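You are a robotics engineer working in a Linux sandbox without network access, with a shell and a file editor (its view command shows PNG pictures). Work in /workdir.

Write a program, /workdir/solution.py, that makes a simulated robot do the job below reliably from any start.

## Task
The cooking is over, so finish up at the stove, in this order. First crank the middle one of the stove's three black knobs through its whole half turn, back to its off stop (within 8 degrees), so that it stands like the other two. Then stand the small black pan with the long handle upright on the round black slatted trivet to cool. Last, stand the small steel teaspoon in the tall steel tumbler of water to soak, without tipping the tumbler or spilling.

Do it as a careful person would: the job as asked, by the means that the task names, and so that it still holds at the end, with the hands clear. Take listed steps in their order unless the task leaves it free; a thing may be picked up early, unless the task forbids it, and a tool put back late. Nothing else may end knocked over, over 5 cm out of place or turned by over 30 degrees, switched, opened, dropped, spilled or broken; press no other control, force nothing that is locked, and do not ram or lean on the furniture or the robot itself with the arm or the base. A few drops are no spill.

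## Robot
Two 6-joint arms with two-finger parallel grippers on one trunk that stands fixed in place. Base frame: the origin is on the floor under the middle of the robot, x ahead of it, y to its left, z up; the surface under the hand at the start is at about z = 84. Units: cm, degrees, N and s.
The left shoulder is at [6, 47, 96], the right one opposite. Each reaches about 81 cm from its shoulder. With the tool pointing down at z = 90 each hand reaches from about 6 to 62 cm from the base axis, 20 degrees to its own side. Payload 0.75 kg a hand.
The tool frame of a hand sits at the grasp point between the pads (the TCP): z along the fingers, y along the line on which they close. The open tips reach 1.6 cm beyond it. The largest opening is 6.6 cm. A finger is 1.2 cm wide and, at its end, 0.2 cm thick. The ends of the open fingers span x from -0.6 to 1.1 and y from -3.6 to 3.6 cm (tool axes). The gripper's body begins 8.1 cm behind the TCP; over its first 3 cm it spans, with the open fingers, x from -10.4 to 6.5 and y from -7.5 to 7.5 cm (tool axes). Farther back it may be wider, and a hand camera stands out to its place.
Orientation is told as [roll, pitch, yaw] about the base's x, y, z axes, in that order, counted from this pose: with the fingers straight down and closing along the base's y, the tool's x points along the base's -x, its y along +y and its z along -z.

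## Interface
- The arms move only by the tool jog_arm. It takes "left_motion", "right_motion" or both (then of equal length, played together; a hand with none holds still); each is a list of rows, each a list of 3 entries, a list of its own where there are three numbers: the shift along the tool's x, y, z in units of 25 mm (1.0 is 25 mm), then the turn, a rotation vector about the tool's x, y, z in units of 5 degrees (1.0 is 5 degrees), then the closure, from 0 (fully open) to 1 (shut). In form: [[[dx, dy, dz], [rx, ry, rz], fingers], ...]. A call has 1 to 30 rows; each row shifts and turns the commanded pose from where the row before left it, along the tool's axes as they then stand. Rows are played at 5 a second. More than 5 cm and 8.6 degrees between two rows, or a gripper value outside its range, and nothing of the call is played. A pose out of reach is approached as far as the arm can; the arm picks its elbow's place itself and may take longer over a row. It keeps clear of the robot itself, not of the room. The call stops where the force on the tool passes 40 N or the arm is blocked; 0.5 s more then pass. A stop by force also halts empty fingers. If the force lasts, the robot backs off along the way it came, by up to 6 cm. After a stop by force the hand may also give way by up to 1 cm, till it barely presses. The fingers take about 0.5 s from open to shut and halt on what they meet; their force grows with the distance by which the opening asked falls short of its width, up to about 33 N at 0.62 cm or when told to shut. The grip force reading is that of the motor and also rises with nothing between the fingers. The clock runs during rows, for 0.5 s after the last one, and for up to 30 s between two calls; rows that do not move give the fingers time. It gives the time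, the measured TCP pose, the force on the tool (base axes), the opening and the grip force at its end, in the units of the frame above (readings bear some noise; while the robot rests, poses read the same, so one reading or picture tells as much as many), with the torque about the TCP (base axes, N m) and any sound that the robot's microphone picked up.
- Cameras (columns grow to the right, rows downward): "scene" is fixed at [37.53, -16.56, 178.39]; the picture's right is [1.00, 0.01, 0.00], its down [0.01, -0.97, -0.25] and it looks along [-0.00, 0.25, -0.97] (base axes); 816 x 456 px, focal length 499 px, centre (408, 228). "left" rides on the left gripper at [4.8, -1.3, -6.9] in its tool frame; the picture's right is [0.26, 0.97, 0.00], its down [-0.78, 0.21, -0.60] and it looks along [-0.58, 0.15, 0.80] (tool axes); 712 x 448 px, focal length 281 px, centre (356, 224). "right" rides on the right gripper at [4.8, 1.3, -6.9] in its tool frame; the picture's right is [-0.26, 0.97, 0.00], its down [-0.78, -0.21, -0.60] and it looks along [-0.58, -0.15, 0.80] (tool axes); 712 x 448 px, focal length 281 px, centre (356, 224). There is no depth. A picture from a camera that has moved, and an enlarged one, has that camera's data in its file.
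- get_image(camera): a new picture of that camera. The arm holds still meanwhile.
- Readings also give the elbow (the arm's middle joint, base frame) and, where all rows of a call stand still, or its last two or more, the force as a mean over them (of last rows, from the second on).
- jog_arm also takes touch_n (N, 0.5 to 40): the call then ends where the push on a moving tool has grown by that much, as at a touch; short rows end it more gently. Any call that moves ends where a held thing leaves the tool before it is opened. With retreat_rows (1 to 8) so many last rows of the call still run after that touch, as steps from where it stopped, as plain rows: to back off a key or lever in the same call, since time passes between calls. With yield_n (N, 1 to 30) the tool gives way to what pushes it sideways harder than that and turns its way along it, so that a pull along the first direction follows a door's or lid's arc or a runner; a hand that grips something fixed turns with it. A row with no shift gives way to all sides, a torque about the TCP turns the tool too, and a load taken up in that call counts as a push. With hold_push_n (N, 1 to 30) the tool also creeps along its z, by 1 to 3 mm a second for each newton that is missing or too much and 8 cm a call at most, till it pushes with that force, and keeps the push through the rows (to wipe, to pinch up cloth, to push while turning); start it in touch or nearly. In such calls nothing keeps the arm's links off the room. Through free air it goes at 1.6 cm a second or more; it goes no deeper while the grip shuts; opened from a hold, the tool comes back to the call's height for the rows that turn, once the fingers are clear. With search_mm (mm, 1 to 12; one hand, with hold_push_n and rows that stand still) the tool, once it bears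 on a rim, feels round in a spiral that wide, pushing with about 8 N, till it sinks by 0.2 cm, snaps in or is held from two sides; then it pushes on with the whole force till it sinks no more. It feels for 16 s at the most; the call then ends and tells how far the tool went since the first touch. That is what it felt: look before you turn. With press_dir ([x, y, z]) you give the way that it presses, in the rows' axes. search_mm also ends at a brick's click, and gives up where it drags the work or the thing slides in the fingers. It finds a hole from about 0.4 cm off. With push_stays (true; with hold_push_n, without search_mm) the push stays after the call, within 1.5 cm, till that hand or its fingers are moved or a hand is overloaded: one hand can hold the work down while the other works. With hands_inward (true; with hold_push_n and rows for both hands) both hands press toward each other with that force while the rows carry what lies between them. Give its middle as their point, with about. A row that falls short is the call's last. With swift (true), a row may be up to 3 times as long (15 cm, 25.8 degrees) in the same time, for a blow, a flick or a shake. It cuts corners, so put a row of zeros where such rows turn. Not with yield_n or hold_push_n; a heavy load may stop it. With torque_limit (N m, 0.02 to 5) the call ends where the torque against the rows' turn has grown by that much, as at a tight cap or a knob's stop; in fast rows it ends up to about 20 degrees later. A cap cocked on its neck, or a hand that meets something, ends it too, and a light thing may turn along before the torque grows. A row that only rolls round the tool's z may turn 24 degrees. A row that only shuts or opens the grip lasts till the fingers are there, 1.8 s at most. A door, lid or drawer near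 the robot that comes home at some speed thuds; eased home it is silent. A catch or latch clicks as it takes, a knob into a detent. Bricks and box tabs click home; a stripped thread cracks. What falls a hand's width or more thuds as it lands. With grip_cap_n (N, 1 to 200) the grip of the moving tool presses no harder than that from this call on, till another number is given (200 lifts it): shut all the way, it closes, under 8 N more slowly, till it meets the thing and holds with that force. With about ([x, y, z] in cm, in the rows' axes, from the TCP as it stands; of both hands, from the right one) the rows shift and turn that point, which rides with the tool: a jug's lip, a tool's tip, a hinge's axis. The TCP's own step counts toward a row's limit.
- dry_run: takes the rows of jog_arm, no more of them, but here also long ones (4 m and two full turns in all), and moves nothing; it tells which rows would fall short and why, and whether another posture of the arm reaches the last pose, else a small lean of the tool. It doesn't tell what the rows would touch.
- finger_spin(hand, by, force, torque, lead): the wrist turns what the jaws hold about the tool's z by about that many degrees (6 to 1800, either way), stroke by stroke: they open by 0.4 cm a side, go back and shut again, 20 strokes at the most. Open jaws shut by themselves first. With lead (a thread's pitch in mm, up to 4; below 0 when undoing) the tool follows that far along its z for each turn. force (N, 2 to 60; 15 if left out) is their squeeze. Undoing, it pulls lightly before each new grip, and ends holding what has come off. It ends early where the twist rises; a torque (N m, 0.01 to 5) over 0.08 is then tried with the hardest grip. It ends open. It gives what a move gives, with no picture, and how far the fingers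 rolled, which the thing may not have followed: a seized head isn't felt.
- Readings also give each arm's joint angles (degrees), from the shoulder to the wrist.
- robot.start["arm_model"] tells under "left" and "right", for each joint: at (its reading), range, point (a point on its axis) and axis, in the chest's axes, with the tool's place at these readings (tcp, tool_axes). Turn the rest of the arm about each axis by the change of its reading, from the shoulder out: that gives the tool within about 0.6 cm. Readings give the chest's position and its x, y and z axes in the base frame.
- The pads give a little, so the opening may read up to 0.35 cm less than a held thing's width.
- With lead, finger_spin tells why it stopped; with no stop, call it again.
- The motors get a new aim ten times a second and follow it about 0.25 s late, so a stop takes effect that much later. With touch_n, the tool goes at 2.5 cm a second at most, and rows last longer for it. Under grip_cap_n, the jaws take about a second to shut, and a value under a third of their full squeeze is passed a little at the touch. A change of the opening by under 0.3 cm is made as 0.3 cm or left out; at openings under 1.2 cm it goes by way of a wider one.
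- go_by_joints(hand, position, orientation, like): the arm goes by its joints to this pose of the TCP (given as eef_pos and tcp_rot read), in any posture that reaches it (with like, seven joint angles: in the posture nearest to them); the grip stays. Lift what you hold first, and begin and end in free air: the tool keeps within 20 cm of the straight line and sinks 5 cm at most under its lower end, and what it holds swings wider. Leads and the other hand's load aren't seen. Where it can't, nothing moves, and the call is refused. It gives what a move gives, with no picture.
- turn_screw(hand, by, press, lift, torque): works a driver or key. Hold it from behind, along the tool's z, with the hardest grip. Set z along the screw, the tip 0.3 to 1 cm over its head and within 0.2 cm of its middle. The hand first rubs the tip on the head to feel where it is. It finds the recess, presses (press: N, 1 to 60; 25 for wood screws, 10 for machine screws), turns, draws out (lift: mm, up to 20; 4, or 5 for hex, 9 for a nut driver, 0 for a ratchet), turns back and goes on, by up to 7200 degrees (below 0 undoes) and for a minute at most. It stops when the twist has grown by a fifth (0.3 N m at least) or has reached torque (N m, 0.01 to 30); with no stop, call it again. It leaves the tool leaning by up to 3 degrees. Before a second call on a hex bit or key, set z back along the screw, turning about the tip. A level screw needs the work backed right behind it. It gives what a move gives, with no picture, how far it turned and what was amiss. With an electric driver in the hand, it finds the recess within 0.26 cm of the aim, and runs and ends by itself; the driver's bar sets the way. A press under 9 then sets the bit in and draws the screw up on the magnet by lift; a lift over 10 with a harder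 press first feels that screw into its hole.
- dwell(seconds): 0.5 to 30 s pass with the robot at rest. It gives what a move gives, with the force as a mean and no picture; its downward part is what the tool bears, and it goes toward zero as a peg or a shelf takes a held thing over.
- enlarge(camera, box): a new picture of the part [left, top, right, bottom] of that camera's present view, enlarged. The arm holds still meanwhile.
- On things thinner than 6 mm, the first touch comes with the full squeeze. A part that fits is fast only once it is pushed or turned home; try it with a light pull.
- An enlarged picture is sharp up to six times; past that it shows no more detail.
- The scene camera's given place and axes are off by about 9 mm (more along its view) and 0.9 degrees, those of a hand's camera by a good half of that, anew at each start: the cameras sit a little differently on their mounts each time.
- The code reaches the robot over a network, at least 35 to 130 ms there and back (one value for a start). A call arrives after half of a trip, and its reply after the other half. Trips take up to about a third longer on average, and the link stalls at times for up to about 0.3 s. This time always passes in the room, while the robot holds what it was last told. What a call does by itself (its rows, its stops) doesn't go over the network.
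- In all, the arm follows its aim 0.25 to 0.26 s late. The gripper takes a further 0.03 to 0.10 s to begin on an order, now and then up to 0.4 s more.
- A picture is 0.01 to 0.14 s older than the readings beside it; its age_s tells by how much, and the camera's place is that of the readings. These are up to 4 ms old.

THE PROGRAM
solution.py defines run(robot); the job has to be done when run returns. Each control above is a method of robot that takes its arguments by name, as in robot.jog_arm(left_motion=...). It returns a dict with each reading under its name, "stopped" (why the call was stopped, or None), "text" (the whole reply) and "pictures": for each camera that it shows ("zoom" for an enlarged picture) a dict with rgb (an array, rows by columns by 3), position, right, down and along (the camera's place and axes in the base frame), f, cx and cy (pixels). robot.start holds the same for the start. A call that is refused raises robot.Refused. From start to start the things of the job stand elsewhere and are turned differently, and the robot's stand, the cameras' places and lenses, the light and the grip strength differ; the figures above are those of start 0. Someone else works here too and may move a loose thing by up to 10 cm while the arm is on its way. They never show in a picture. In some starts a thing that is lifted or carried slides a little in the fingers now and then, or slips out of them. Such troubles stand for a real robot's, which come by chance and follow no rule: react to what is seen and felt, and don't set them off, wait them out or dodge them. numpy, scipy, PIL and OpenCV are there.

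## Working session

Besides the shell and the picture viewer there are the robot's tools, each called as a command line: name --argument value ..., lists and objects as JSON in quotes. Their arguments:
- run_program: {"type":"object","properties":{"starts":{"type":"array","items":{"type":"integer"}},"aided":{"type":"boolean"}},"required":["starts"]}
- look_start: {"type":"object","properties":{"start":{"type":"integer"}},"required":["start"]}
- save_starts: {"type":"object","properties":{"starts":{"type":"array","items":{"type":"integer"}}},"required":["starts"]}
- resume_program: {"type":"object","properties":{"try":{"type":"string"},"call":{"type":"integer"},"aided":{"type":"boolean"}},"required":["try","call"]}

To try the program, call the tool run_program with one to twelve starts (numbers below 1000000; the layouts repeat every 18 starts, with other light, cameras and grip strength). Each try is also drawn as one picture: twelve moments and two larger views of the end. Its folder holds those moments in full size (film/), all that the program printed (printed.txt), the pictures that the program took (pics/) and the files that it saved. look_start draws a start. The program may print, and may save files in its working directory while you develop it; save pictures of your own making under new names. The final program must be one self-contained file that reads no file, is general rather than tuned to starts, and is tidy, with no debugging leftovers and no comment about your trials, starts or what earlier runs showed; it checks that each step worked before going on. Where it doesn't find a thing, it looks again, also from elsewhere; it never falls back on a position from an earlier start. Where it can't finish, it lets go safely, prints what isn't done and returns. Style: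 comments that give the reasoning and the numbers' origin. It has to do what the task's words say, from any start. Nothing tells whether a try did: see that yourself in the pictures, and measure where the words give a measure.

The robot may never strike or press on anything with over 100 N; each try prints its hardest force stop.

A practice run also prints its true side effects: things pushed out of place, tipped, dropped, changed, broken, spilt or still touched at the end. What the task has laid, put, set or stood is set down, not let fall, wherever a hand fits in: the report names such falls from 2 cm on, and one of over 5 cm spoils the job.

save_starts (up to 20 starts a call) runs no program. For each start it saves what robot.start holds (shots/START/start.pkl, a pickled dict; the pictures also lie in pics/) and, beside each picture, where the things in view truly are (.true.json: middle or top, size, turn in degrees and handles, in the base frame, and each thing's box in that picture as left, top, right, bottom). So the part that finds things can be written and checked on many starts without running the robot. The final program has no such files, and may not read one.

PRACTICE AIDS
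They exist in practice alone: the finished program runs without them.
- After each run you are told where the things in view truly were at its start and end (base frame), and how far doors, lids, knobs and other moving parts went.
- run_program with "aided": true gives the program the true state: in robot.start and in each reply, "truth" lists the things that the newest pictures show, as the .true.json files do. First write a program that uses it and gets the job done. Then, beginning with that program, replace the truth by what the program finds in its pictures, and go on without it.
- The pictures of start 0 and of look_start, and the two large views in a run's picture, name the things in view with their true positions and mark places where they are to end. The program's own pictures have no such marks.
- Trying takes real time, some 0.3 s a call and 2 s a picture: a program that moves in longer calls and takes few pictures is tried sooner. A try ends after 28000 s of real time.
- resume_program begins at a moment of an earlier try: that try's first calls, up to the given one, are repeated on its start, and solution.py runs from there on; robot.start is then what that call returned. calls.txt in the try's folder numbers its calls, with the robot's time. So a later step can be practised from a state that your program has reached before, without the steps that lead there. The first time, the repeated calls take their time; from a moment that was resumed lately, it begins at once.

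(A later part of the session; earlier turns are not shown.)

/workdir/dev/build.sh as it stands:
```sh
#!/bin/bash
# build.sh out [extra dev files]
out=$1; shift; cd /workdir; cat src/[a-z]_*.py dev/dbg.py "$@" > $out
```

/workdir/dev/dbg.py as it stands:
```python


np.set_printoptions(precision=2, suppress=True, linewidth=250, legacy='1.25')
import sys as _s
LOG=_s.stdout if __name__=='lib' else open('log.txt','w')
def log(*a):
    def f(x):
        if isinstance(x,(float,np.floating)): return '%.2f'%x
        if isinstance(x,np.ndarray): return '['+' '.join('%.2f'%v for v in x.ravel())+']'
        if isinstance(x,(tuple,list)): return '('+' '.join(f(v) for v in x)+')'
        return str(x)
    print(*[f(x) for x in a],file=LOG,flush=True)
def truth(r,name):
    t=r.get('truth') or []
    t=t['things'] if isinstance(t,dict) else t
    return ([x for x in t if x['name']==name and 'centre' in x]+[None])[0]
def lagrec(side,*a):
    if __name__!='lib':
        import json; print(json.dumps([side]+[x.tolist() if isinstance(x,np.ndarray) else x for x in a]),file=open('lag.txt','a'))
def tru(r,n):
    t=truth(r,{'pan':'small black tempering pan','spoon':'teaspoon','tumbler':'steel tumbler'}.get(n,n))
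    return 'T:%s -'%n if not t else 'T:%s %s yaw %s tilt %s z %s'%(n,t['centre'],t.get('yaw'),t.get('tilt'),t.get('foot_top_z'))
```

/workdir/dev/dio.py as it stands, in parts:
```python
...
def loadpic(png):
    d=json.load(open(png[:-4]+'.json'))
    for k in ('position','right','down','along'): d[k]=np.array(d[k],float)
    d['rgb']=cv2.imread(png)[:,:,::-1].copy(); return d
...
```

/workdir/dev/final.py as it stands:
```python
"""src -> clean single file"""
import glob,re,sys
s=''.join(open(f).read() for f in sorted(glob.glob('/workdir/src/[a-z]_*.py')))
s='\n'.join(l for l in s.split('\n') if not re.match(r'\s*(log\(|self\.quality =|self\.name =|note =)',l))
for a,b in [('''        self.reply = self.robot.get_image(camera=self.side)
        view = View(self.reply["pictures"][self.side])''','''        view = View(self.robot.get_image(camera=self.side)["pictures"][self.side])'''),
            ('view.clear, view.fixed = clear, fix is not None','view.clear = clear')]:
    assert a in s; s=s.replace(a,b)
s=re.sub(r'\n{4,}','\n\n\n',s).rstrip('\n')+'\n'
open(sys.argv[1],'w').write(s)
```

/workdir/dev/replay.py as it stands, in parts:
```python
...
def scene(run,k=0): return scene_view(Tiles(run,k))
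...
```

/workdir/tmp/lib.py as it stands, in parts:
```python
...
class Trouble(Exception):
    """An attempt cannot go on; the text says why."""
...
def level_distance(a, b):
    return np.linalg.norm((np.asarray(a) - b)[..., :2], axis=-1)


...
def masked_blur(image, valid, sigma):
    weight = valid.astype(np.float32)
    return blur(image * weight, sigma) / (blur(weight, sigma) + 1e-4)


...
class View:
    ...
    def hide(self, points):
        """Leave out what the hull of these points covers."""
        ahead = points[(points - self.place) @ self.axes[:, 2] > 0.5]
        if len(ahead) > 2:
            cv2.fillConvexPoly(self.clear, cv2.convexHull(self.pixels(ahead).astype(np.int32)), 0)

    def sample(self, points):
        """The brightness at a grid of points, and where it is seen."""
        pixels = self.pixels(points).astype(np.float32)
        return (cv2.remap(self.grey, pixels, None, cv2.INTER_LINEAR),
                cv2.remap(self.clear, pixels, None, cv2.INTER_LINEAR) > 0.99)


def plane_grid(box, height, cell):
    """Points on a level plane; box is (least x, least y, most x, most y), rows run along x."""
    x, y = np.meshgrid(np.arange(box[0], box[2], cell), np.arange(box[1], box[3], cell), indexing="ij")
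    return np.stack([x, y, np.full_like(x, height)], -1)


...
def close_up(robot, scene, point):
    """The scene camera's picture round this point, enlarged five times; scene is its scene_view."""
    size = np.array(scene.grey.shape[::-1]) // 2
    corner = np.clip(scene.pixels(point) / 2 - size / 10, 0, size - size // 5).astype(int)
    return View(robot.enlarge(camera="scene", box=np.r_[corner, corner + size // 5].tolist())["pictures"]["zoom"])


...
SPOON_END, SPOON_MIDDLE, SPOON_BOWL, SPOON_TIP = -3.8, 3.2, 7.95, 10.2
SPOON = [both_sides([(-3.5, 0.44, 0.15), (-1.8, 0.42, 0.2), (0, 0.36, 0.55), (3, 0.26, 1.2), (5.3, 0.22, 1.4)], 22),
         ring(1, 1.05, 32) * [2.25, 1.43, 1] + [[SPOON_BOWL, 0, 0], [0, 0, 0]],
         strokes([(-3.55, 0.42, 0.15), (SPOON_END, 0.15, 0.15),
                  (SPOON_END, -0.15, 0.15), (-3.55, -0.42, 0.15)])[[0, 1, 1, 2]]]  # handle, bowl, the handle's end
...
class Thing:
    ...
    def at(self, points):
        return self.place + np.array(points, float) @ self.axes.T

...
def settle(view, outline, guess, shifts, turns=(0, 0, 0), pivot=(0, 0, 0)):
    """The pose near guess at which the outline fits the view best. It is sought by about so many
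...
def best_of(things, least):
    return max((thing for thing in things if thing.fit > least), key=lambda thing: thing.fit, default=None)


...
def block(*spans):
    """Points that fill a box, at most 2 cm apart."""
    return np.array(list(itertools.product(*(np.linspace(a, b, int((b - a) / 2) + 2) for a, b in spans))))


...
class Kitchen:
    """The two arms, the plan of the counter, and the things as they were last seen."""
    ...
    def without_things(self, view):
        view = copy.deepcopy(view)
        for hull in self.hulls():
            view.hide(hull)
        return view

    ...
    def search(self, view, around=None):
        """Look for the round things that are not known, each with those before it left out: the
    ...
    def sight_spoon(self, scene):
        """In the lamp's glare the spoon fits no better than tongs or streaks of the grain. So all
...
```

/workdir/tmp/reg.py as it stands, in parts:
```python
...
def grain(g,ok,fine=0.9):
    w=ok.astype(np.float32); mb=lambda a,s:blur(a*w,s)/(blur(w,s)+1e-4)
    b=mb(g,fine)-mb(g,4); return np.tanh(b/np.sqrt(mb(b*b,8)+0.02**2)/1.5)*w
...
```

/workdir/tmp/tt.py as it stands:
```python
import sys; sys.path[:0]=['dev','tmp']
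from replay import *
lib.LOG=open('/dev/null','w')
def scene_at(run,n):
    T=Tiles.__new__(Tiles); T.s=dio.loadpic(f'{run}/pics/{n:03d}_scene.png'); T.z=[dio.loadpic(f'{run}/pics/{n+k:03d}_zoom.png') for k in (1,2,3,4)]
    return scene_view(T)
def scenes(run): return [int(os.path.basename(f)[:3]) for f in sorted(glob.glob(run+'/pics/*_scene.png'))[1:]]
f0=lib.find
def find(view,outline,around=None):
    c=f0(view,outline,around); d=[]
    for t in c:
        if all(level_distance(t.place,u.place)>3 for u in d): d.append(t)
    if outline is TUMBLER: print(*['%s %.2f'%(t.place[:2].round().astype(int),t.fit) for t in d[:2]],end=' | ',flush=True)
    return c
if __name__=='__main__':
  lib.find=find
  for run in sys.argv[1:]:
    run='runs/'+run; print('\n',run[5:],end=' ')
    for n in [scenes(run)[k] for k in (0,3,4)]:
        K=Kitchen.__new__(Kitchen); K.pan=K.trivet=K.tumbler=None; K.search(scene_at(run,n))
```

View /workdir/tmp/rows.png

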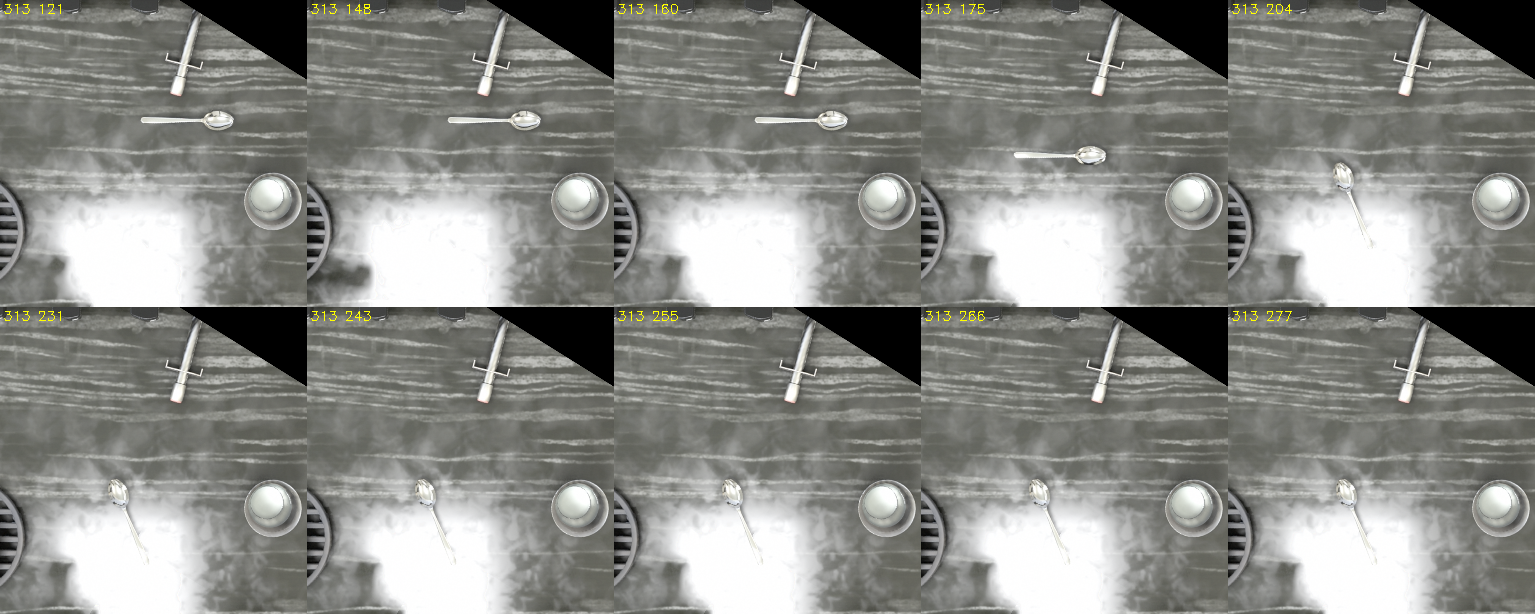

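```bash
cd /workdir && cat > tmp/ss.py <<'E'
import sys; sys.path[:0]=['dev','tmp']
from tt import *
class Z:
    def __init__(s,run,n): s.z=[f for f in sorted(glob.glob(run+'/pics/*_zoom.png')) if int(os.path.basename(f)[:3])>n+4]
    def enlarge(s,camera,box): return {'pictures':{'zoom':dio.loadpic(s.z.pop(0))}}
f0=lib.find
def find(view,outline,around=None):
    c=f0(view,outline,around)
    if outline is lib.SPOON: print('     cands',*['%s %.0f %.2f |'%(t.place[:2].round(1),t.azimuth,t.fit) for t in c[:4]]); global LAST; LAST=view
    return c
lib.find=find
if __name__=='__main__':
  for run in sys.argv[1:]:
    run='runs/'+run; print('==',run[5:]); K=Kitchen.__new__(Kitchen); K.last_spoon=K.backdrop=None; ims=[]
    ns=scenes(run); calls=[f for f in sorted(glob.glob(run+'/pics/*.png'))]
    for i,n in enumerate(ns):
        nxt=[f for f in calls if int(os.path.basename(f)[:3])>n+4 and 'zoom' not in f]
        v=scene_at(run,n); K.pan=K.trivet=K.tumbler=None; K.search(v); K.robot=Z(run,n)
        s=K.sight_spoon(v); p,t=K.pan,K.trivet
        print(n,'spoon',s and (s.place[:2].round(1),round(s.azimuth),round(float(s.fit),2)),'pan',p and (p.place.round(1),round(p.azimuth),round(float(p.fit),2),'%.1f %.1f'%(level_distance(p.place,t.place),level_distance(p.at(5.9*X),t.place))),flush=True)
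        P=plane_grid((26,-24,72,22),84.5,0.15); g=LAST.sample(P)[0]; ims.append(((g-np.median(g))*150+128).clip(0,255).astype(np.uint8)[::-1,::-1])
    ims=ims[-5:]; cv2.imwrite('tmp/ss.png',np.hstack(ims))
E
python3 tmp/ss.py 036_start313
```

```text
== 036_start313
     cands [53.9 -2.9] -90 0.92 | [26.  11.1] 86 0.48 | [63.1 40.2] 138 0.47 | [61.4 -5.2] -22 0.46 |
3 spoon (array([53.9, -2.9]), -91, 0.95) pan (array([41. ,  3.1, 84. ]), -90, 0.79, '24.4 30.2')
     cands [53.9 -2.9] -90 0.92 | [53.9 -2.3] -90 0.56 | [54.  -9.4] 91 0.44 | [54.4 -7.4] 99 0.44 |
72 spoon (array([53.9, -2.9]), -90, 0.92) pan (array([41. ,  3.1, 84. ]), -90, 0.79, '24.4 30.2')
     cands [53.9 -2.9] -90 0.92 | [54.  -2.6] -91 0.65 | [26.  11.2] 86 0.45 | [54.  -9.4] 91 0.45 |
109 spoon (array([53.9, -2.9]), -90, 0.92) pan (array([36.3, 29.1, 85.8]), 15, 0.61, '2.2 5.8')
     cands [53.9 -2.9] -90 0.92 | [53.9 -2.3] -90 0.56 | [54.  -9.4] 91 0.46 | [54.6 -5. ] 90 0.44 |
121 spoon (array([53.9, -2.9]), -90, 0.92) pan (array([36.7, 28.5, 85.8]), 15, 0.68, '1.5 5.8')
     cands [53.9 -2.9] -90 0.92 | [53.9 -2.8] -91 0.91 | [54.  -9.4] 91 0.45 | [54.6 -5. ] 90 0.43 |
148 spoon (array([53.9, -2.9]), -90, 0.92) pan None
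     cands [53.9 -2.9] -90 0.92 | [53.9 -2.6] -90 0.68 | [54.9 -2.9] -97 0.55 | [54.  -9.4] 91 0.45 |
160 spoon (array([53.9, -2.9]), -90, 0.92) pan (array([35.3, 27.3, 85.8]), 0, 0.67, '2.0 3.9')
     cands [48.7  4.4] -90 0.86 | [48.7  5. ] -90 0.52 | [49.5  4.4] -97 0.47 | [48.6 -2. ] 91 0.42 |
175 spoon (array([48.7,  4.4]), -90, 0.86) pan (array([35.3, 27.3, 85.8]), 0, 0.66, '2.0 3.9')
     cands [38.1  1.7] 21 0.44 | [49.4 -2.9] 94 0.39 | [49.3  4. ] -93 0.30 | [49.   5.6] -100 0.28 |
204 spoon (array([38.1,  1.7]), 21, 0.44) pan (array([35.3, 27.3, 85.8]), 0, 0.66, '2.0 3.9')
     cands [49.3 -2.8] 95 0.40 | [49.3  3.9] -93 0.31 | [49.2  1.8] -93 0.30 | [49.7 -3.2] 105 0.29 |
231 spoon (array([49.3, -2.8]), 95, 0.4) pan (array([35.3, 27.3, 85.8]), 0, 0.67, '2.0 3.9')
     cands [49.3 -2.8] 95 0.40 | [49.2  1.9] -92 0.30 | [49.3  3.9] -93 0.30 | [49.6 -3.2] 104 0.30 |
243 spoon (array([49.3, -2.8]), 95, 0.4) pan (array([35.3, 27.3, 85.8]), 0, 0.67, '2.0 3.9')
     cands [49.3 -2.8] 95 0.40 | [49.3  3.9] -93 0.30 | [49.2  1.9] -92 0.30 | [49.6 -3.2] 104 0.30 |
255 spoon (array([49.3, -2.8]), 95, 0.4) pan (array([35.3, 27.3, 85.8]), 0, 0.67, '2.0 3.9')
     cands [49.3 -2.8] 95 0.40 | [49.4  5.6] -94 0.33 | [49.3  3.9] -93 0.31 | [49.7 -3.2] 105 0.30 |
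266 spoon (array([49.3, -2.8]), 95, 0.4) pan (array([35.3, 27.3, 85.8]), 0, 0.67, '2.0 3.9')
     cands [49.3 -2.8] 95 0.40 | [49.6 -3.2] 104 0.31 | [49.3  3.9] -93 0.30 | [49.2  1.9] -92 0.30 |
277 spoon (array([49.3, -2.8]), 95, 0.4) pan (array([35.3, 27.3, 85.8]), 0, 0.67, '2.0 3.9')
```

View /workdir/tmp/ss.png

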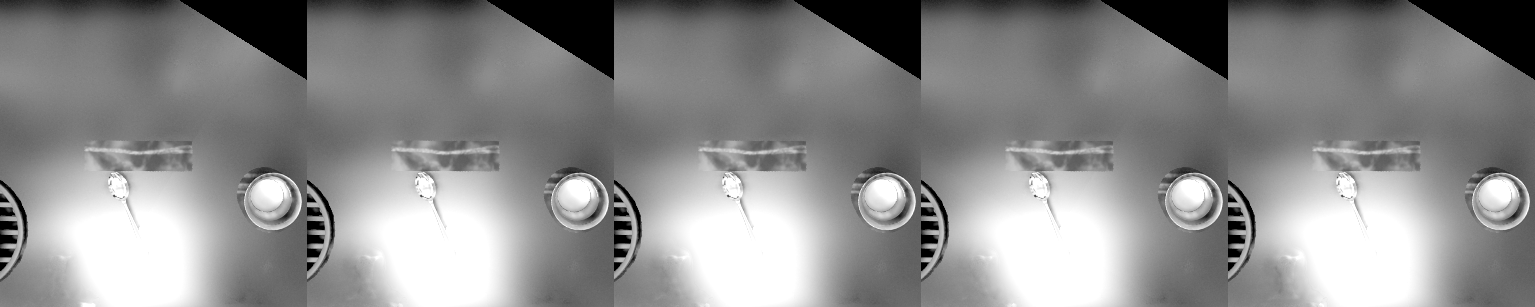

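```bash
cd /workdir; grep -n "def sight_spoon" -A22 src/g_kitchen.py; grep -n "last_spoon = self.backdrop" -B3 -A3 src/g_kitchen.py; grep -n "def straddle" -A18 src/j_spoon.py; cat src/z_run.py
```

```text
132:    def sight_spoon(self, scene):
133-        """In the lamp's glare the spoon fits no better than tongs or streaks of the grain. So all
134-        that stays is subtracted; until that is known, the likeliest places are enlarged."""
135-        view, last = self.without_things(scene), self.last_spoon
136-        if last:
137-            view.grey -= self.backdrop
138-            spoon = best_of(find(view, SPOON, last.place), 0.38)
139-        else:
140-            spoon = best_of([settle(close_up(self.robot, scene, guess.at(SPOON_MIDDLE * X)), SPOON, guess,
141-                                    (0.2, 0.2, 0), (0, 0, 1.5)) for guess in find(view, SPOON)[:5]], 0.69)
142-        if spoon and (spoon.fit > 0.6 or level_distance(spoon.place, last.place) < 0.5):
143-            view.hide(spoon.at(block((SPOON_END - 1, SPOON_TIP + 1), (-2.2, 2.2), (0, 1))))
144-            self.last_spoon = spoon
145-            self.backdrop = (scene.grey - masked_blur(scene.grey, view.clear > 0, 30)) * view.clear
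146-        return spoon
147-
148-    def survey(self):
149-        """Find all things afresh with the scene camera, since anyone may have moved them."""
150-        for arm in self.arms.values():
151-            self.park(arm)
152-        self.pan = self.trivet = self.tumbler = None
153-        scene = scene_view(self.robot)
154-        self.search(scene)
71-        self.robot = robot
72-        self.arms = {side: Arm(robot, side) for side in SIDES}
73-        self.pan = self.trivet = self.tumbler = self.spoon = None
74:        self.last_spoon = self.backdrop = None  # the scene camera's last sure sight of the spoon, and of all else
75-        self.clearing = None  # where the pan stood at first
76-
77-    def nearest(self, thing):
146:def straddle(kitchen, arm, pose_for_spoon, gap):
147-    """Find the spoon from close by, and stand the fingertips on the counter beside its handle."""
148-    for above in (3, 0):  # the last look is the closest, since someone may move the spoon
149-        place, axes = hover(*pose_for_spoon(kitchen.spoon))
150-        arm.move(place + above * UP, axes)
151-        arm.set_gap(OPENING)
152-        view = kitchen.look(arm)
153-        seen = settle(view, SPOON, kitchen.spoon, (0.5, 0.5, 0), (8, 0, 3), SPOON_AXIS[4])  # it rocks on its bowl
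154-        log("see spoon", seen.fit, seen.place - kitchen.spoon.place, seen.azimuth, np.degrees(np.arcsin(seen.axes[2, 1])), tru(arm.reply, "spoon"))
155-        if seen.fit < 0.43 + 0.1 * level_distance(seen.place, kitchen.spoon.place):  # the bare grain gives up to 0.43
156-            raise Trouble("the spoon is no longer where it was seen")
157-        kitchen.spoon = Thing([*seen.at(0.5 * UP)[:2], COUNTER], rotation(seen.azimuth * UP))
158-    place, axes = pose_for_spoon(kitchen.spoon)
159-    arm.set_gap(gap)
160-    arm.move(place + 1.8 * UP, axes, within=0.25, step=1)
161-    arm.move(place - 0.4 * UP, axes, step=0.4, tries=1, free=False)  # so the soft arm bears with a few newtons
162-
163-
164-def take_spoon(kitchen, arm, pinch):
# ------------------------------------------------------------------------------------- the job

STEPS = ("turn the middle knob off", "stand the pan on the trivet", "stand the teaspoon in the tumbler")


def run(robot):
    """Look over the counter, try the first step that is not done, and so on till all are."""
    kitchen = Kitchen(robot)
    knob_off = pan_stands = spoon_stands = False
    troubles = []
    for _ in range(24):  # five rounds do it where nothing slips or is moved
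        try:
            kitchen.survey()
            if not knob_off:
                knob_off = turn_knob_off(kitchen)
                continue
            kitchen.need("pan", "trivet")
            pan_stands = pan_on_trivet(kitchen)
            if not pan_stands:
                stand_pan_on_trivet(kitchen)
            elif not spoon_stands:
                spoon_stands = stand_spoon_in_tumbler(kitchen)
            else:
                break
        except (Trouble, robot.Refused) as trouble:
            log("TROUBLE", trouble)
            troubles.append(str(trouble))
            if troubles.count(troubles[-1]) > 5:
                break
    for arm in kitchen.arms.values():
        kitchen.park(arm)
    undone = [step for step, done in zip(STEPS, (knob_off, pan_stands, spoon_stands)) if not done]
    if undone:
        print(f"Not done: {'; '.join(undone)}. Troubles: {'; '.join(dict.fromkeys(troubles)) or 'none'}.")
    else:
        print("All done.")
```

```bash
cd /workdir && python3 - <<'E'
p='src/g_kitchen.py'; s=open(p).read()
old=s[s.index('    def sight_spoon'):s.index('    def survey')]
new='''    def sight_spoon(self, scene):
        """In the lamp's glare the spoon fits no better than tongs or streaks of the grain. So all
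        that stays is subtracted; until that is known, the likeliest places are enlarged. A place
        at which a hand has twice found nothing is not believed again."""
        view, last = self.without_things(scene), self.last_spoon
        view.grey -= self.backdrop
        guesses = [guess for guess in find(view, SPOON, last and last.place)
                   if sum(level_distance(guess.place, place) < 1.5 for place in self.vacant) < 2]
        if last:
            spoon = best_of(guesses, 0.38)
        else:
            spoon = best_of([settle(close_up(self.robot, scene, guess.at(SPOON_MIDDLE * X)), SPOON, guess,
                                    (0.2, 0.2, 0), (0, 0, 1.5)) for guess in guesses[:5]], 0.69)
        if spoon and (spoon.fit > 0.6 or level_distance(spoon.place, last.place) < 0.5):
            view.hide(spoon.at(block((SPOON_END - 1, SPOON_TIP + 1), (-2.2, 2.2), (0, 1))))
            detail = scene.grey - masked_blur(scene.grey, view.clear > 0, 30)
            self.backdrop = np.where(view.clear > 0, detail, self.backdrop)  # what is covered may have shown before
            self.last_spoon = spoon
        return spoon

'''
s=s.replace(old,new)
s=s.replace('''        self.last_spoon = self.backdrop = None  # the scene camera's last sure sight of the spoon, and of all else
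''','''        self.last_spoon, self.backdrop = None, 0  # the scene camera's last sure sight of the spoon, and of all else
        self.vacant = []  # where a hand came for the spoon and did not see it
''')
open(p,'w').write(s)
p='src/j_spoon.py'; s=open(p).read()
s=s.replace('''            raise Trouble("the spoon is no longer where it was seen")
''','''            kitchen.vacant.append(kitchen.spoon.place)
            raise Trouble("the spoon is no longer where it was seen")
''')
open(p,'w').write(s)
p='src/z_run.py'; s=open(p).read()
s=s.replace("troubles.count(troubles[-1]) > 5","troubles.count(troubles[-1]) > 6")
open(p,'w').write(s)
E
dev/build.sh tmp/lib.py; sed -i 's/K.last_spoon=K.backdrop=None/K.last_spoon=None; K.backdrop=0; K.vacant=[]/' tmp/ss.py; python3 tmp/ss.py 036_start313 | tail -14
```

```text
     cands [48.7  4.4] -90 0.86 | [48.7  5. ] -90 0.52 | [49.5  4.4] -97 0.47 | [48.6 -2. ] 91 0.42 |
175 spoon (array([48.7,  4.4]), -90, 0.86) pan (array([35.3, 27.3, 85.8]), 0, 0.66, '2.0 3.9')
     cands [38.1  1.7] 21 0.45 | [44.   3.9] -153 0.32 | [38.   2.6] 13 0.28 | [46.  -0.5] -89 0.22 |
204 spoon (array([38.1,  1.7]), 21, 0.45) pan (array([35.3, 27.3, 85.8]), 0, 0.66, '2.0 3.9')
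     cands [37.2  1.5] 20 0.33 | [38.9  2.1] -160 0.26 | [42.7  2.9] -169 0.21 | [41.   2.5] 12 0.20 |
231 spoon None pan (array([35.3, 27.3, 85.8]), 0, 0.67, '2.0 3.9')
     cands [36.6  1.3] 22 0.40 | [42.7  2.9] -169 0.21 | [40.2  2.6] 5 0.18 | [46.  -0.4] -88 0.17 |
243 spoon (array([36.6,  1.3]), 22, 0.4) pan (array([35.3, 27.3, 85.8]), 0, 0.67, '2.0 3.9')
     cands [36.6  1.3] 22 0.40 | [42.7  2.9] -169 0.22 | [40.2  2.6] 5 0.18 | [46.7  0.2] -91 0.17 |
255 spoon (array([36.6,  1.3]), 22, 0.4) pan (array([35.3, 27.3, 85.8]), 0, 0.67, '2.0 3.9')
     cands [36.6  1.3] 22 0.40 | [38.7  1.9] -164 0.22 | [42.7  2.9] -169 0.21 | [41.   2.5] 12 0.20 |
266 spoon (array([36.6,  1.3]), 22, 0.4) pan (array([35.3, 27.3, 85.8]), 0, 0.67, '2.0 3.9')
     cands [36.6  1.3] 22 0.40 | [42.5  2.2] -174 0.20 | [40.2  2.6] 5 0.18 | [46.7  0.1] -91 0.17 |
277 spoon (array([36.6,  1.3]), 22, 0.4) pan (array([35.3, 27.3, 85.8]), 0, 0.67, '2.0 3.9')
```

View /workdir/tmp/ss.png

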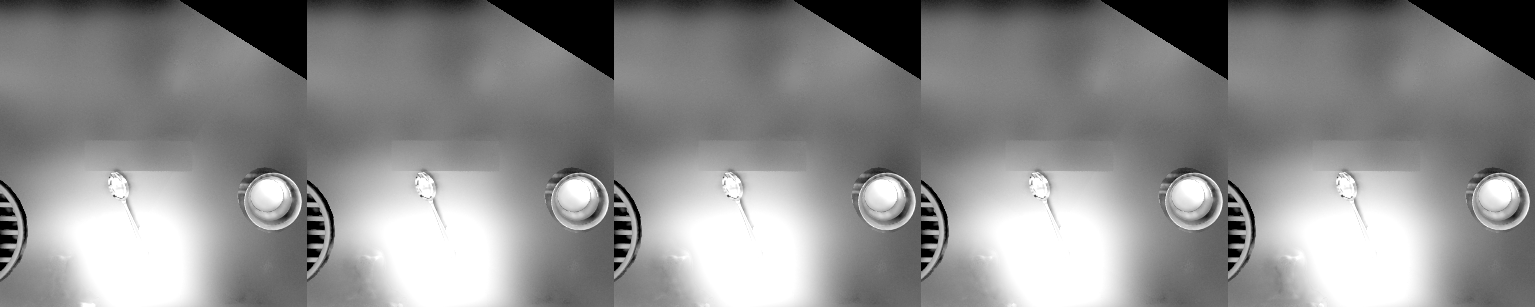

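```bash
cd /workdir; dev/build.sh solution.py; python3 -m py_compile solution.py
```

```text
(no output)
```

run_program --starts '[313,322,314,317,318,324]' --aided true

```text
start 313: the program ran to its end; ended at 374 s after 232 calls; force stops 0; side effects: none; picture: runs/037_start313/film.png
truly, at the start (base frame, cm): middle gas knob middle [72.7, 12.4, 88.9], turned to 180.0 degrees (shut 0.0, open 180.0); small black tempering pan middle [42.0, -1.8, 87.3], turned -90.0 degrees; trivet top [38.0, 28.0, 85.8], turned -90.0 degrees; teaspoon middle [55.0, -5.0, 84.7], turned -90.0 degrees; steel tumbler middle [44.0, -17.0, 89.2], turned -90.0 degrees; trivet middle [38.0, 28.0, 84.9], turned -90.0 degrees; lighter plunger middle [60.1, -3.6, 85.0], slid to -0.0 (shut 0.0, open 1.4); kitchen scale middle [40.0, -42.0, 84.9], turned -86.0 degrees
truly, at the end (base frame, cm): middle gas knob middle [72.7, 12.4, 88.9], turned to 0.0 degrees (shut 0.0, open 180.0); small black tempering pan middle [41.9, 28.4, 89.1], turned 4.0 degrees; trivet top [38.0, 28.0, 85.8], turned -90.0 degrees; teaspoon middle [45.9, -17.1, 91.1], turned -171.0 degrees; tumbler top [44.0, -17.0, 84.4], turned -90.0 degrees; trivet middle [38.0, 28.0, 84.9], turned -90.0 degrees; steel tumbler middle [44.0, -17.0, 89.2], turned -90.0 degrees; kitchen scale tare button middle [31.8, -48.1, 85.9], slid to -0.0 (shut 0.0, open 0.2); kitchen scale middle [40.0, -42.0, 84.9], turned -86.0 degrees
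truly, parts that move: middle gas knob turns from 0 (shut) to 180 (open) degrees: 180 at the start, 0 to 180 on the way, 0 at the end; lighter plunger slides from 0 (shut) to 14 (open) mm: -0 at the start, -0 to -0 on the way, -0 at the end; kitchen scale tare button slides from 0 (shut) to 2 (open) mm: -0 at the start, -0 to -0 on the way, -0 at the end; left gas knob turns from 0 (shut) to 180 (open) degrees: -0 at the start, -0 to -0 on the way, -0 at the end; pot tongs handle turns from -6 (shut) to 35 (open) degrees: -6 at the start, -6 to -6 on the way, -6 at the end; right gas knob turns from 0 (shut) to 180 (open) degrees: -0 at the start, -0 to -0 on the way, -0 at the end; top drawer slides from 0 (shut) to 475 (open) mm: 0 at the start, 0 to 0 on the way, 0 at the end
All done.

start 322: the program ran to its end; ended at 315 s after 188 calls; force stops 0; side effects: none; picture: runs/037_start322/film.png
truly, at the start (base frame, cm): middle gas knob middle [72.7, 17.4, 88.9], turned to 180.0 degrees (shut 0.0, open 180.0); small black tempering pan middle [42.0, 3.3, 87.3], turned -90.0 degrees; trivet top [38.0, 33.0, 85.8], turned -90.0 degrees; teaspoon middle [55.0, 0.0, 84.7], turned -90.0 degrees; steel tumbler middle [44.0, -12.0, 89.2], turned -90.0 degrees; trivet middle [38.0, 33.0, 84.9], turned -90.0 degrees; kitchen scale middle [40.0, -37.0, 84.9], turned -86.0 degrees; lighter plunger middle [60.1, 1.4, 85.0], slid to -0.0 (shut 0.0, open 1.4); kitchen scale tare button middle [31.8, -43.1, 85.9], slid to -0.0 (shut 0.0, open 0.2); steel gas lighter middle [68.0, -0.5, 84.9], turned 166.0 degrees; left gas knob middle [72.7, 28.3, 88.9], turned to -0.0 degrees (shut 0.0, open 180.0); tall steel besan tin lid middle [65.0,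 -35.0, 96.5], turned -90.0 degrees; pot tongs handle middle [66.0, 45.9, 85.3], turned to -6.0 degrees (shut -6.0, open 35.0); steel pot tongs middle [63.6, 47.2, 85.6], turned 151.0 degrees; tall steel besan tin middle [65.0, -35.0, 90.5], turned -90.0 degrees; right gas knob middle [72.7, 6.2, 88.9], turned to -0.0 degrees (shut 0.0, open 180.0)
truly, at the end (base frame, cm): middle gas knob middle [72.7, 17.4, 88.9], turned to -0.0 degrees (shut 0.0, open 180.0); small black tempering pan middle [41.8, 33.1, 89.1], turned 2.0 degrees; trivet top [38.0, 33.0, 85.8], turned -90.0 degrees; teaspoon middle [46.0, -11.7, 91.1], turned 173.0 degrees; tumbler top [44.0, -12.0, 84.4], turned -90.0 degrees; steel tumbler middle [44.0, -12.0, 89.2], turned -90.0 degrees; trivet middle [38.0, 33.0, 84.9], turned -90.0 degrees; kitchen scale tare button middle [31.8, -43.1, 85.9], slid to -0.0 (shut 0.0, open 0.2); kitchen scale middle [40.0, -37.0, 84.9], turned -86.0 degrees
truly, parts that move: middle gas knob turns from 0 (shut) to 180 (open) degrees: 180 at the start, -0 to 180 on the way, -0 at the end; lighter plunger slides from 0 (shut) to 14 (open) mm: -0 at the start, -0 to -0 on the way, -0 at the end; kitchen scale tare button slides from 0 (shut) to 2 (open) mm: -0 at the start, -0 to -0 on the way, -0 at the end; left gas knob turns from 0 (shut) to 180 (open) degrees: -0 at the start, -0 to -0 on the way, -0 at the end; pot tongs handle turns from -6 (shut) to 35 (open) degrees: -6 at the start, -6 to -6 on the way, -6 at the end; right gas knob turns from 0 (shut) to 180 (open) degrees: -0 at the start, -0 to -0 on the way, -0 at the end
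All done.

start 314: the program ran to its end; ended at 339 s after 196 calls; force stops 0; side effects: none; picture: runs/037_start314/film.png
truly, at the start (base frame, cm): middle gas knob middle [72.7, 12.4, 88.9], turned to 180.0 degrees (shut 0.0, open 180.0); small black tempering pan middle [42.0, -1.8, 87.3], turned -90.0 degrees; trivet top [38.0, 28.0, 85.8], turned -90.0 degrees; teaspoon middle [55.0, -5.0, 84.7], turned -90.0 degrees; steel tumbler middle [44.0, -17.0, 89.2], turned -90.0 degrees; trivet middle [38.0, 28.0, 84.9], turned -90.0 degrees; lighter plunger middle [60.1, -3.6, 85.0], slid to -0.0 (shut 0.0, open 1.4); kitchen scale middle [40.0, -42.0, 84.9], turned -86.0 degrees; steel gas lighter middle [68.0, -5.5, 84.9], turned 166.0 degrees; kitchen scale tare button middle [31.8, -48.1, 85.9], slid to -0.0 (shut 0.0, open 0.2); left gas knob middle [72.7, 23.3, 88.9], turned to -0.0 degrees (shut 0.0, open 180.0); pot tongs handle middle [66.0, 40.9, 85.3], turned to -6.0 degrees (shut -6.0, open 35.0); steel pot tongs middle [63.6, 42.2, 85.6], turned 151.0 degrees; tall steel besan tin lid middle [65.0, -40.0, 96.5], turned -90.0 degrees; right gas knob middle [72.7, 1.2, 88.9], turned to -0.0 degrees (shut 0.0, open 180.0); tall steel besan tin middle [65.0, -40.0, 90.5], turned -90.0 degrees
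truly, at the end (base frame, cm): middle gas knob middle [72.7, 12.4, 88.9], turned to -0.0 degrees (shut 0.0, open 180.0); small black tempering pan middle [41.8, 27.3, 89.1], turned 1.0 degrees; trivet top [38.0, 28.0, 85.8], turned -90.0 degrees; teaspoon middle [45.9, -17.1, 91.0], turned 176.0 degrees; tumbler top [44.0, -17.0, 84.4], turned -90.0 degrees; trivet middle [38.0, 28.0, 84.9], turned -90.0 degrees; steel tumbler middle [44.0, -17.0, 89.2], turned -90.0 degrees; kitchen scale tare button middle [31.8, -48.1, 85.9], slid to -0.0 (shut 0.0, open 0.2); kitchen scale middle [40.0, -42.0, 84.9], turned -86.0 degrees
truly, parts that move: middle gas knob turns from 0 (shut) to 180 (open) degrees: 180 at the start, -0 to 180 on the way, -0 at the end; lighter plunger slides from 0 (shut) to 14 (open) mm: -0 at the start, -0 to -0 on the way, -0 at the end; kitchen scale tare button slides from 0 (shut) to 2 (open) mm: -0 at the start, -0 to -0 on the way, -0 at the end; left gas knob turns from 0 (shut) to 180 (open) degrees: -0 at the start, -0 to -0 on the way, -0 at the end; pot tongs handle turns from -6 (shut) to 35 (open) degrees: -6 at the start, -6 to -6 on the way, -6 at the end; right gas knob turns from 0 (shut) to 180 (open) degrees: -0 at the start, -0 to -0 on the way, -0 at the end
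All done.

start 317: the program ran to its end; ended at 414 s after 250 calls; force stops 0; side effects: none; picture: runs/037_start317/film.png
truly, at the start (base frame, cm): middle gas knob middle [72.7, 12.4, 88.9], turned to 180.0 degrees (shut 0.0, open 180.0); small black tempering pan middle [42.0, -1.8, 87.3], turned -90.0 degrees; trivet top [38.0, 28.0, 85.8], turned -90.0 degrees; teaspoon middle [55.0, -5.0, 84.7], turned -90.0 degrees; tumbler top [44.0, -17.0, 84.4], turned -90.0 degrees; steel tumbler middle [44.0, -17.0, 89.2], turned -90.0 degrees; trivet middle [38.0, 28.0, 84.9], turned -90.0 degrees; lighter plunger middle [60.1, -3.6, 85.0], slid to -0.0 (shut 0.0, open 1.4); kitchen scale middle [40.0, -42.0, 84.9], turned -86.0 degrees; steel gas lighter middle [68.0, -5.5, 84.9], turned 166.0 degrees; kitchen scale tare button middle [31.8, -48.1, 85.9], slid to -0.0 (shut 0.0, open 0.2); tall steel besan tin lid middle [65.0, -40.0, 96.5], turned -90.0 degrees; right gas knob middle [72.7, 1.2, 88.9], turned to -0.0 degrees (shut 0.0, open 180.0); tall steel besan tin middle [65.0, -40.0, 90.5], turned -90.0 degrees
truly, at the end (base frame, cm): middle gas knob middle [72.7, 12.4, 88.9], turned to 0.1 degrees (shut 0.0, open 180.0); small black tempering pan middle [42.6, 28.3, 89.1], turned 3.0 degrees; trivet top [38.0, 28.0, 85.8], turned -90.0 degrees; teaspoon middle [45.9, -17.1, 91.1], turned -177.0 degrees; tumbler top [44.0, -17.0, 84.4], turned -90.0 degrees; trivet middle [38.0, 28.0, 84.9], turned -90.0 degrees; steel tumbler middle [44.0, -17.0, 89.2], turned -90.0 degrees; kitchen scale tare button middle [31.8, -48.1, 85.9], slid to -0.0 (shut 0.0, open 0.2); kitchen scale middle [40.0, -42.0, 84.9], turned -86.0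 degrees
truly, parts that move: middle gas knob turns from 0 (shut) to 180 (open) degrees: 180 at the start, 0.1 to 180 on the way, 0.1 at the end; lighter plunger slides from 0 (shut) to 14 (open) mm: -0 at the start, -0 to -0 on the way, -0 at the end; kitchen scale tare button slides from 0 (shut) to 2 (open) mm: -0 at the start, -0 to -0 on the way, -0 at the end; right gas knob turns from 0 (shut) to 180 (open) degrees: -0 at the start, -0 to -0 on the way, -0 at the end; left gas knob turns from 0 (shut) to 180 (open) degrees: -0 at the start, -0 to -0 on the way, -0 at the end; pot tongs handle turns from -6 (shut) to 35 (open) degrees: -6 at the start, -6 to -6 on the way, -6 at the end
All done.

start 318: the program ran to its end; ended at 328 s after 196 calls; force stops 0; side effects: none; picture: runs/037_start318/film.png
truly, at the start (base frame, cm): middle gas knob middle [72.7, 12.4, 88.9], turned to 180.0 degrees (shut 0.0, open 180.0); small black tempering pan middle [42.0, -1.8, 87.3], turned -90.0 degrees; trivet top [38.0, 28.0, 85.8], turned -90.0 degrees; teaspoon middle [55.0, -5.0, 84.7], turned -90.0 degrees; steel tumbler middle [44.0, -17.0, 89.2], turned -90.0 degrees; trivet middle [38.0, 28.0, 84.9], turned -90.0 degrees; lighter plunger middle [60.1, -3.6, 85.0], slid to -0.0 (shut 0.0, open 1.4); kitchen scale middle [40.0, -42.0, 84.9], turned -86.0 degrees; steel gas lighter middle [68.0, -5.5, 84.9], turned 166.0 degrees; pot tongs handle middle [66.0, 40.9, 85.3], turned to -6.0 degrees (shut -6.0, open 35.0); steel pot tongs middle [63.6, 42.2, 85.6], turned 151.0 degrees; left gas knob middle [72.7, 23.3, 88.9], turned to -0.0 degrees (shut 0.0, open 180.0); tall steel besan tin lid middle [65.0, -40.0, 96.5], turned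 -90.0 degrees; right gas knob middle [72.7, 1.2, 88.9], turned to -0.0 degrees (shut 0.0, open 180.0)
truly, at the end (base frame, cm): middle gas knob middle [72.7, 12.4, 88.9], turned to -0.0 degrees (shut 0.0, open 180.0); small black tempering pan middle [42.4, 28.7, 89.1], turned 4.0 degrees; trivet top [38.0, 28.0, 85.8], turned -90.0 degrees; teaspoon middle [43.1, -18.8, 90.9], turned 87.0 degrees; tumbler top [44.0, -17.0, 84.4], turned -90.0 degrees; trivet middle [38.0, 28.0, 84.9], turned -90.0 degrees; steel tumbler middle [44.0, -17.0, 89.2], turned -90.0 degrees; kitchen scale tare button middle [31.8, -48.1, 85.9], slid to -0.0 (shut 0.0, open 0.2); kitchen scale middle [40.0, -42.0, 84.9], turned -86.0 degrees
truly, parts that move: middle gas knob turns from 0 (shut) to 180 (open) degrees: 180 at the start, -0 to 180 on the way, -0 at the end; lighter plunger slides from 0 (shut) to 14 (open) mm: -0 at the start, -0 to -0 on the way, -0 at the end; pot tongs handle turns from -6 (shut) to 35 (open) degrees: -6 at the start, -6 to -6 on the way, -6 at the end; left gas knob turns from 0 (shut) to 180 (open) degrees: -0 at the start, -0 to -0 on the way, -0 at the end; right gas knob turns from 0 (shut) to 180 (open) degrees: -0 at the start, -0 to -0 on the way, -0 at the end; kitchen scale tare button slides from 0 (shut) to 2 (open) mm: -0 at the start, -0 to -0 on the way, -0 at the end
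All done.

start 324: the program ran to its end; ended at 287 s after 174 calls; force stops 0; side effects: none; picture: runs/037_start324/film.png
truly, at the start (base frame, cm): middle gas knob middle [72.7, 12.4, 88.9], turned to 180.0 degrees (shut 0.0, open 180.0); small black tempering pan middle [42.0, -1.8, 87.3], turned -90.0 degrees; trivet top [38.0, 28.0, 85.8], turned -90.0 degrees; teaspoon middle [55.0, -5.0, 84.7], turned -90.0 degrees; tumbler top [44.0, -17.0, 84.4], turned -90.0 degrees; steel tumbler middle [44.0, -17.0, 89.2], turned -90.0 degrees; trivet middle [38.0, 28.0, 84.9], turned -90.0 degrees; lighter plunger middle [60.1, -3.6, 85.0], slid to -0.0 (shut 0.0, open 1.4); kitchen scale middle [40.0, -42.0, 84.9], turned -86.0 degrees
truly, at the end (base frame, cm): middle gas knob middle [72.7, 12.4, 88.9], turned to 0.1 degrees (shut 0.0, open 180.0); small black tempering pan middle [42.1, 27.5, 89.1], turned -2.0 degrees; trivet top [38.0, 28.0, 85.8], turned -90.0 degrees; teaspoon middle [46.1, -16.8, 91.1], turned 176.0 degrees; tumbler top [44.0, -17.0, 84.4], turned -90.0 degrees; trivet middle [38.0, 28.0, 84.9], turned -90.0 degrees; steel tumbler middle [44.0, -17.0, 89.2], turned -90.0 degrees; kitchen scale tare button middle [31.8, -48.1, 85.9], slid to -0.0 (shut 0.0, open 0.2); kitchen scale middle [40.0, -42.0, 84.9], turned -86.0 degrees
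truly, parts that move: middle gas knob turns from 0 (shut) to 180 (open) degrees: 180 at the start, -0 to 180 on the way, 0.1 at the end; lighter plunger slides from 0 (shut) to 14 (open) mm: -0 at the start, -0 to -0 on the way, -0 at the end; kitchen scale tare button slides from 0 (shut) to 2 (open) mm: -0 at the start, -0 to -0 on the way, -0 at the end; left gas knob turns from 0 (shut) to 180 (open) degrees: -0 at the start, -0 to -0 on the way, -0 at the end; right gas knob turns from 0 (shut) to 180 (open) degrees: -0 at the start, -0 to -0 on the way, -0 at the end; pot tongs handle turns from -6 (shut) to 35 (open) degrees: -6 at the start, -6 to -6 on the way, -6 at the end; left cupboard door turns from 0 (shut) to 108 (open) degrees: 0 at the start, 0 to 0 on the way, 0 at the end
All done.
```

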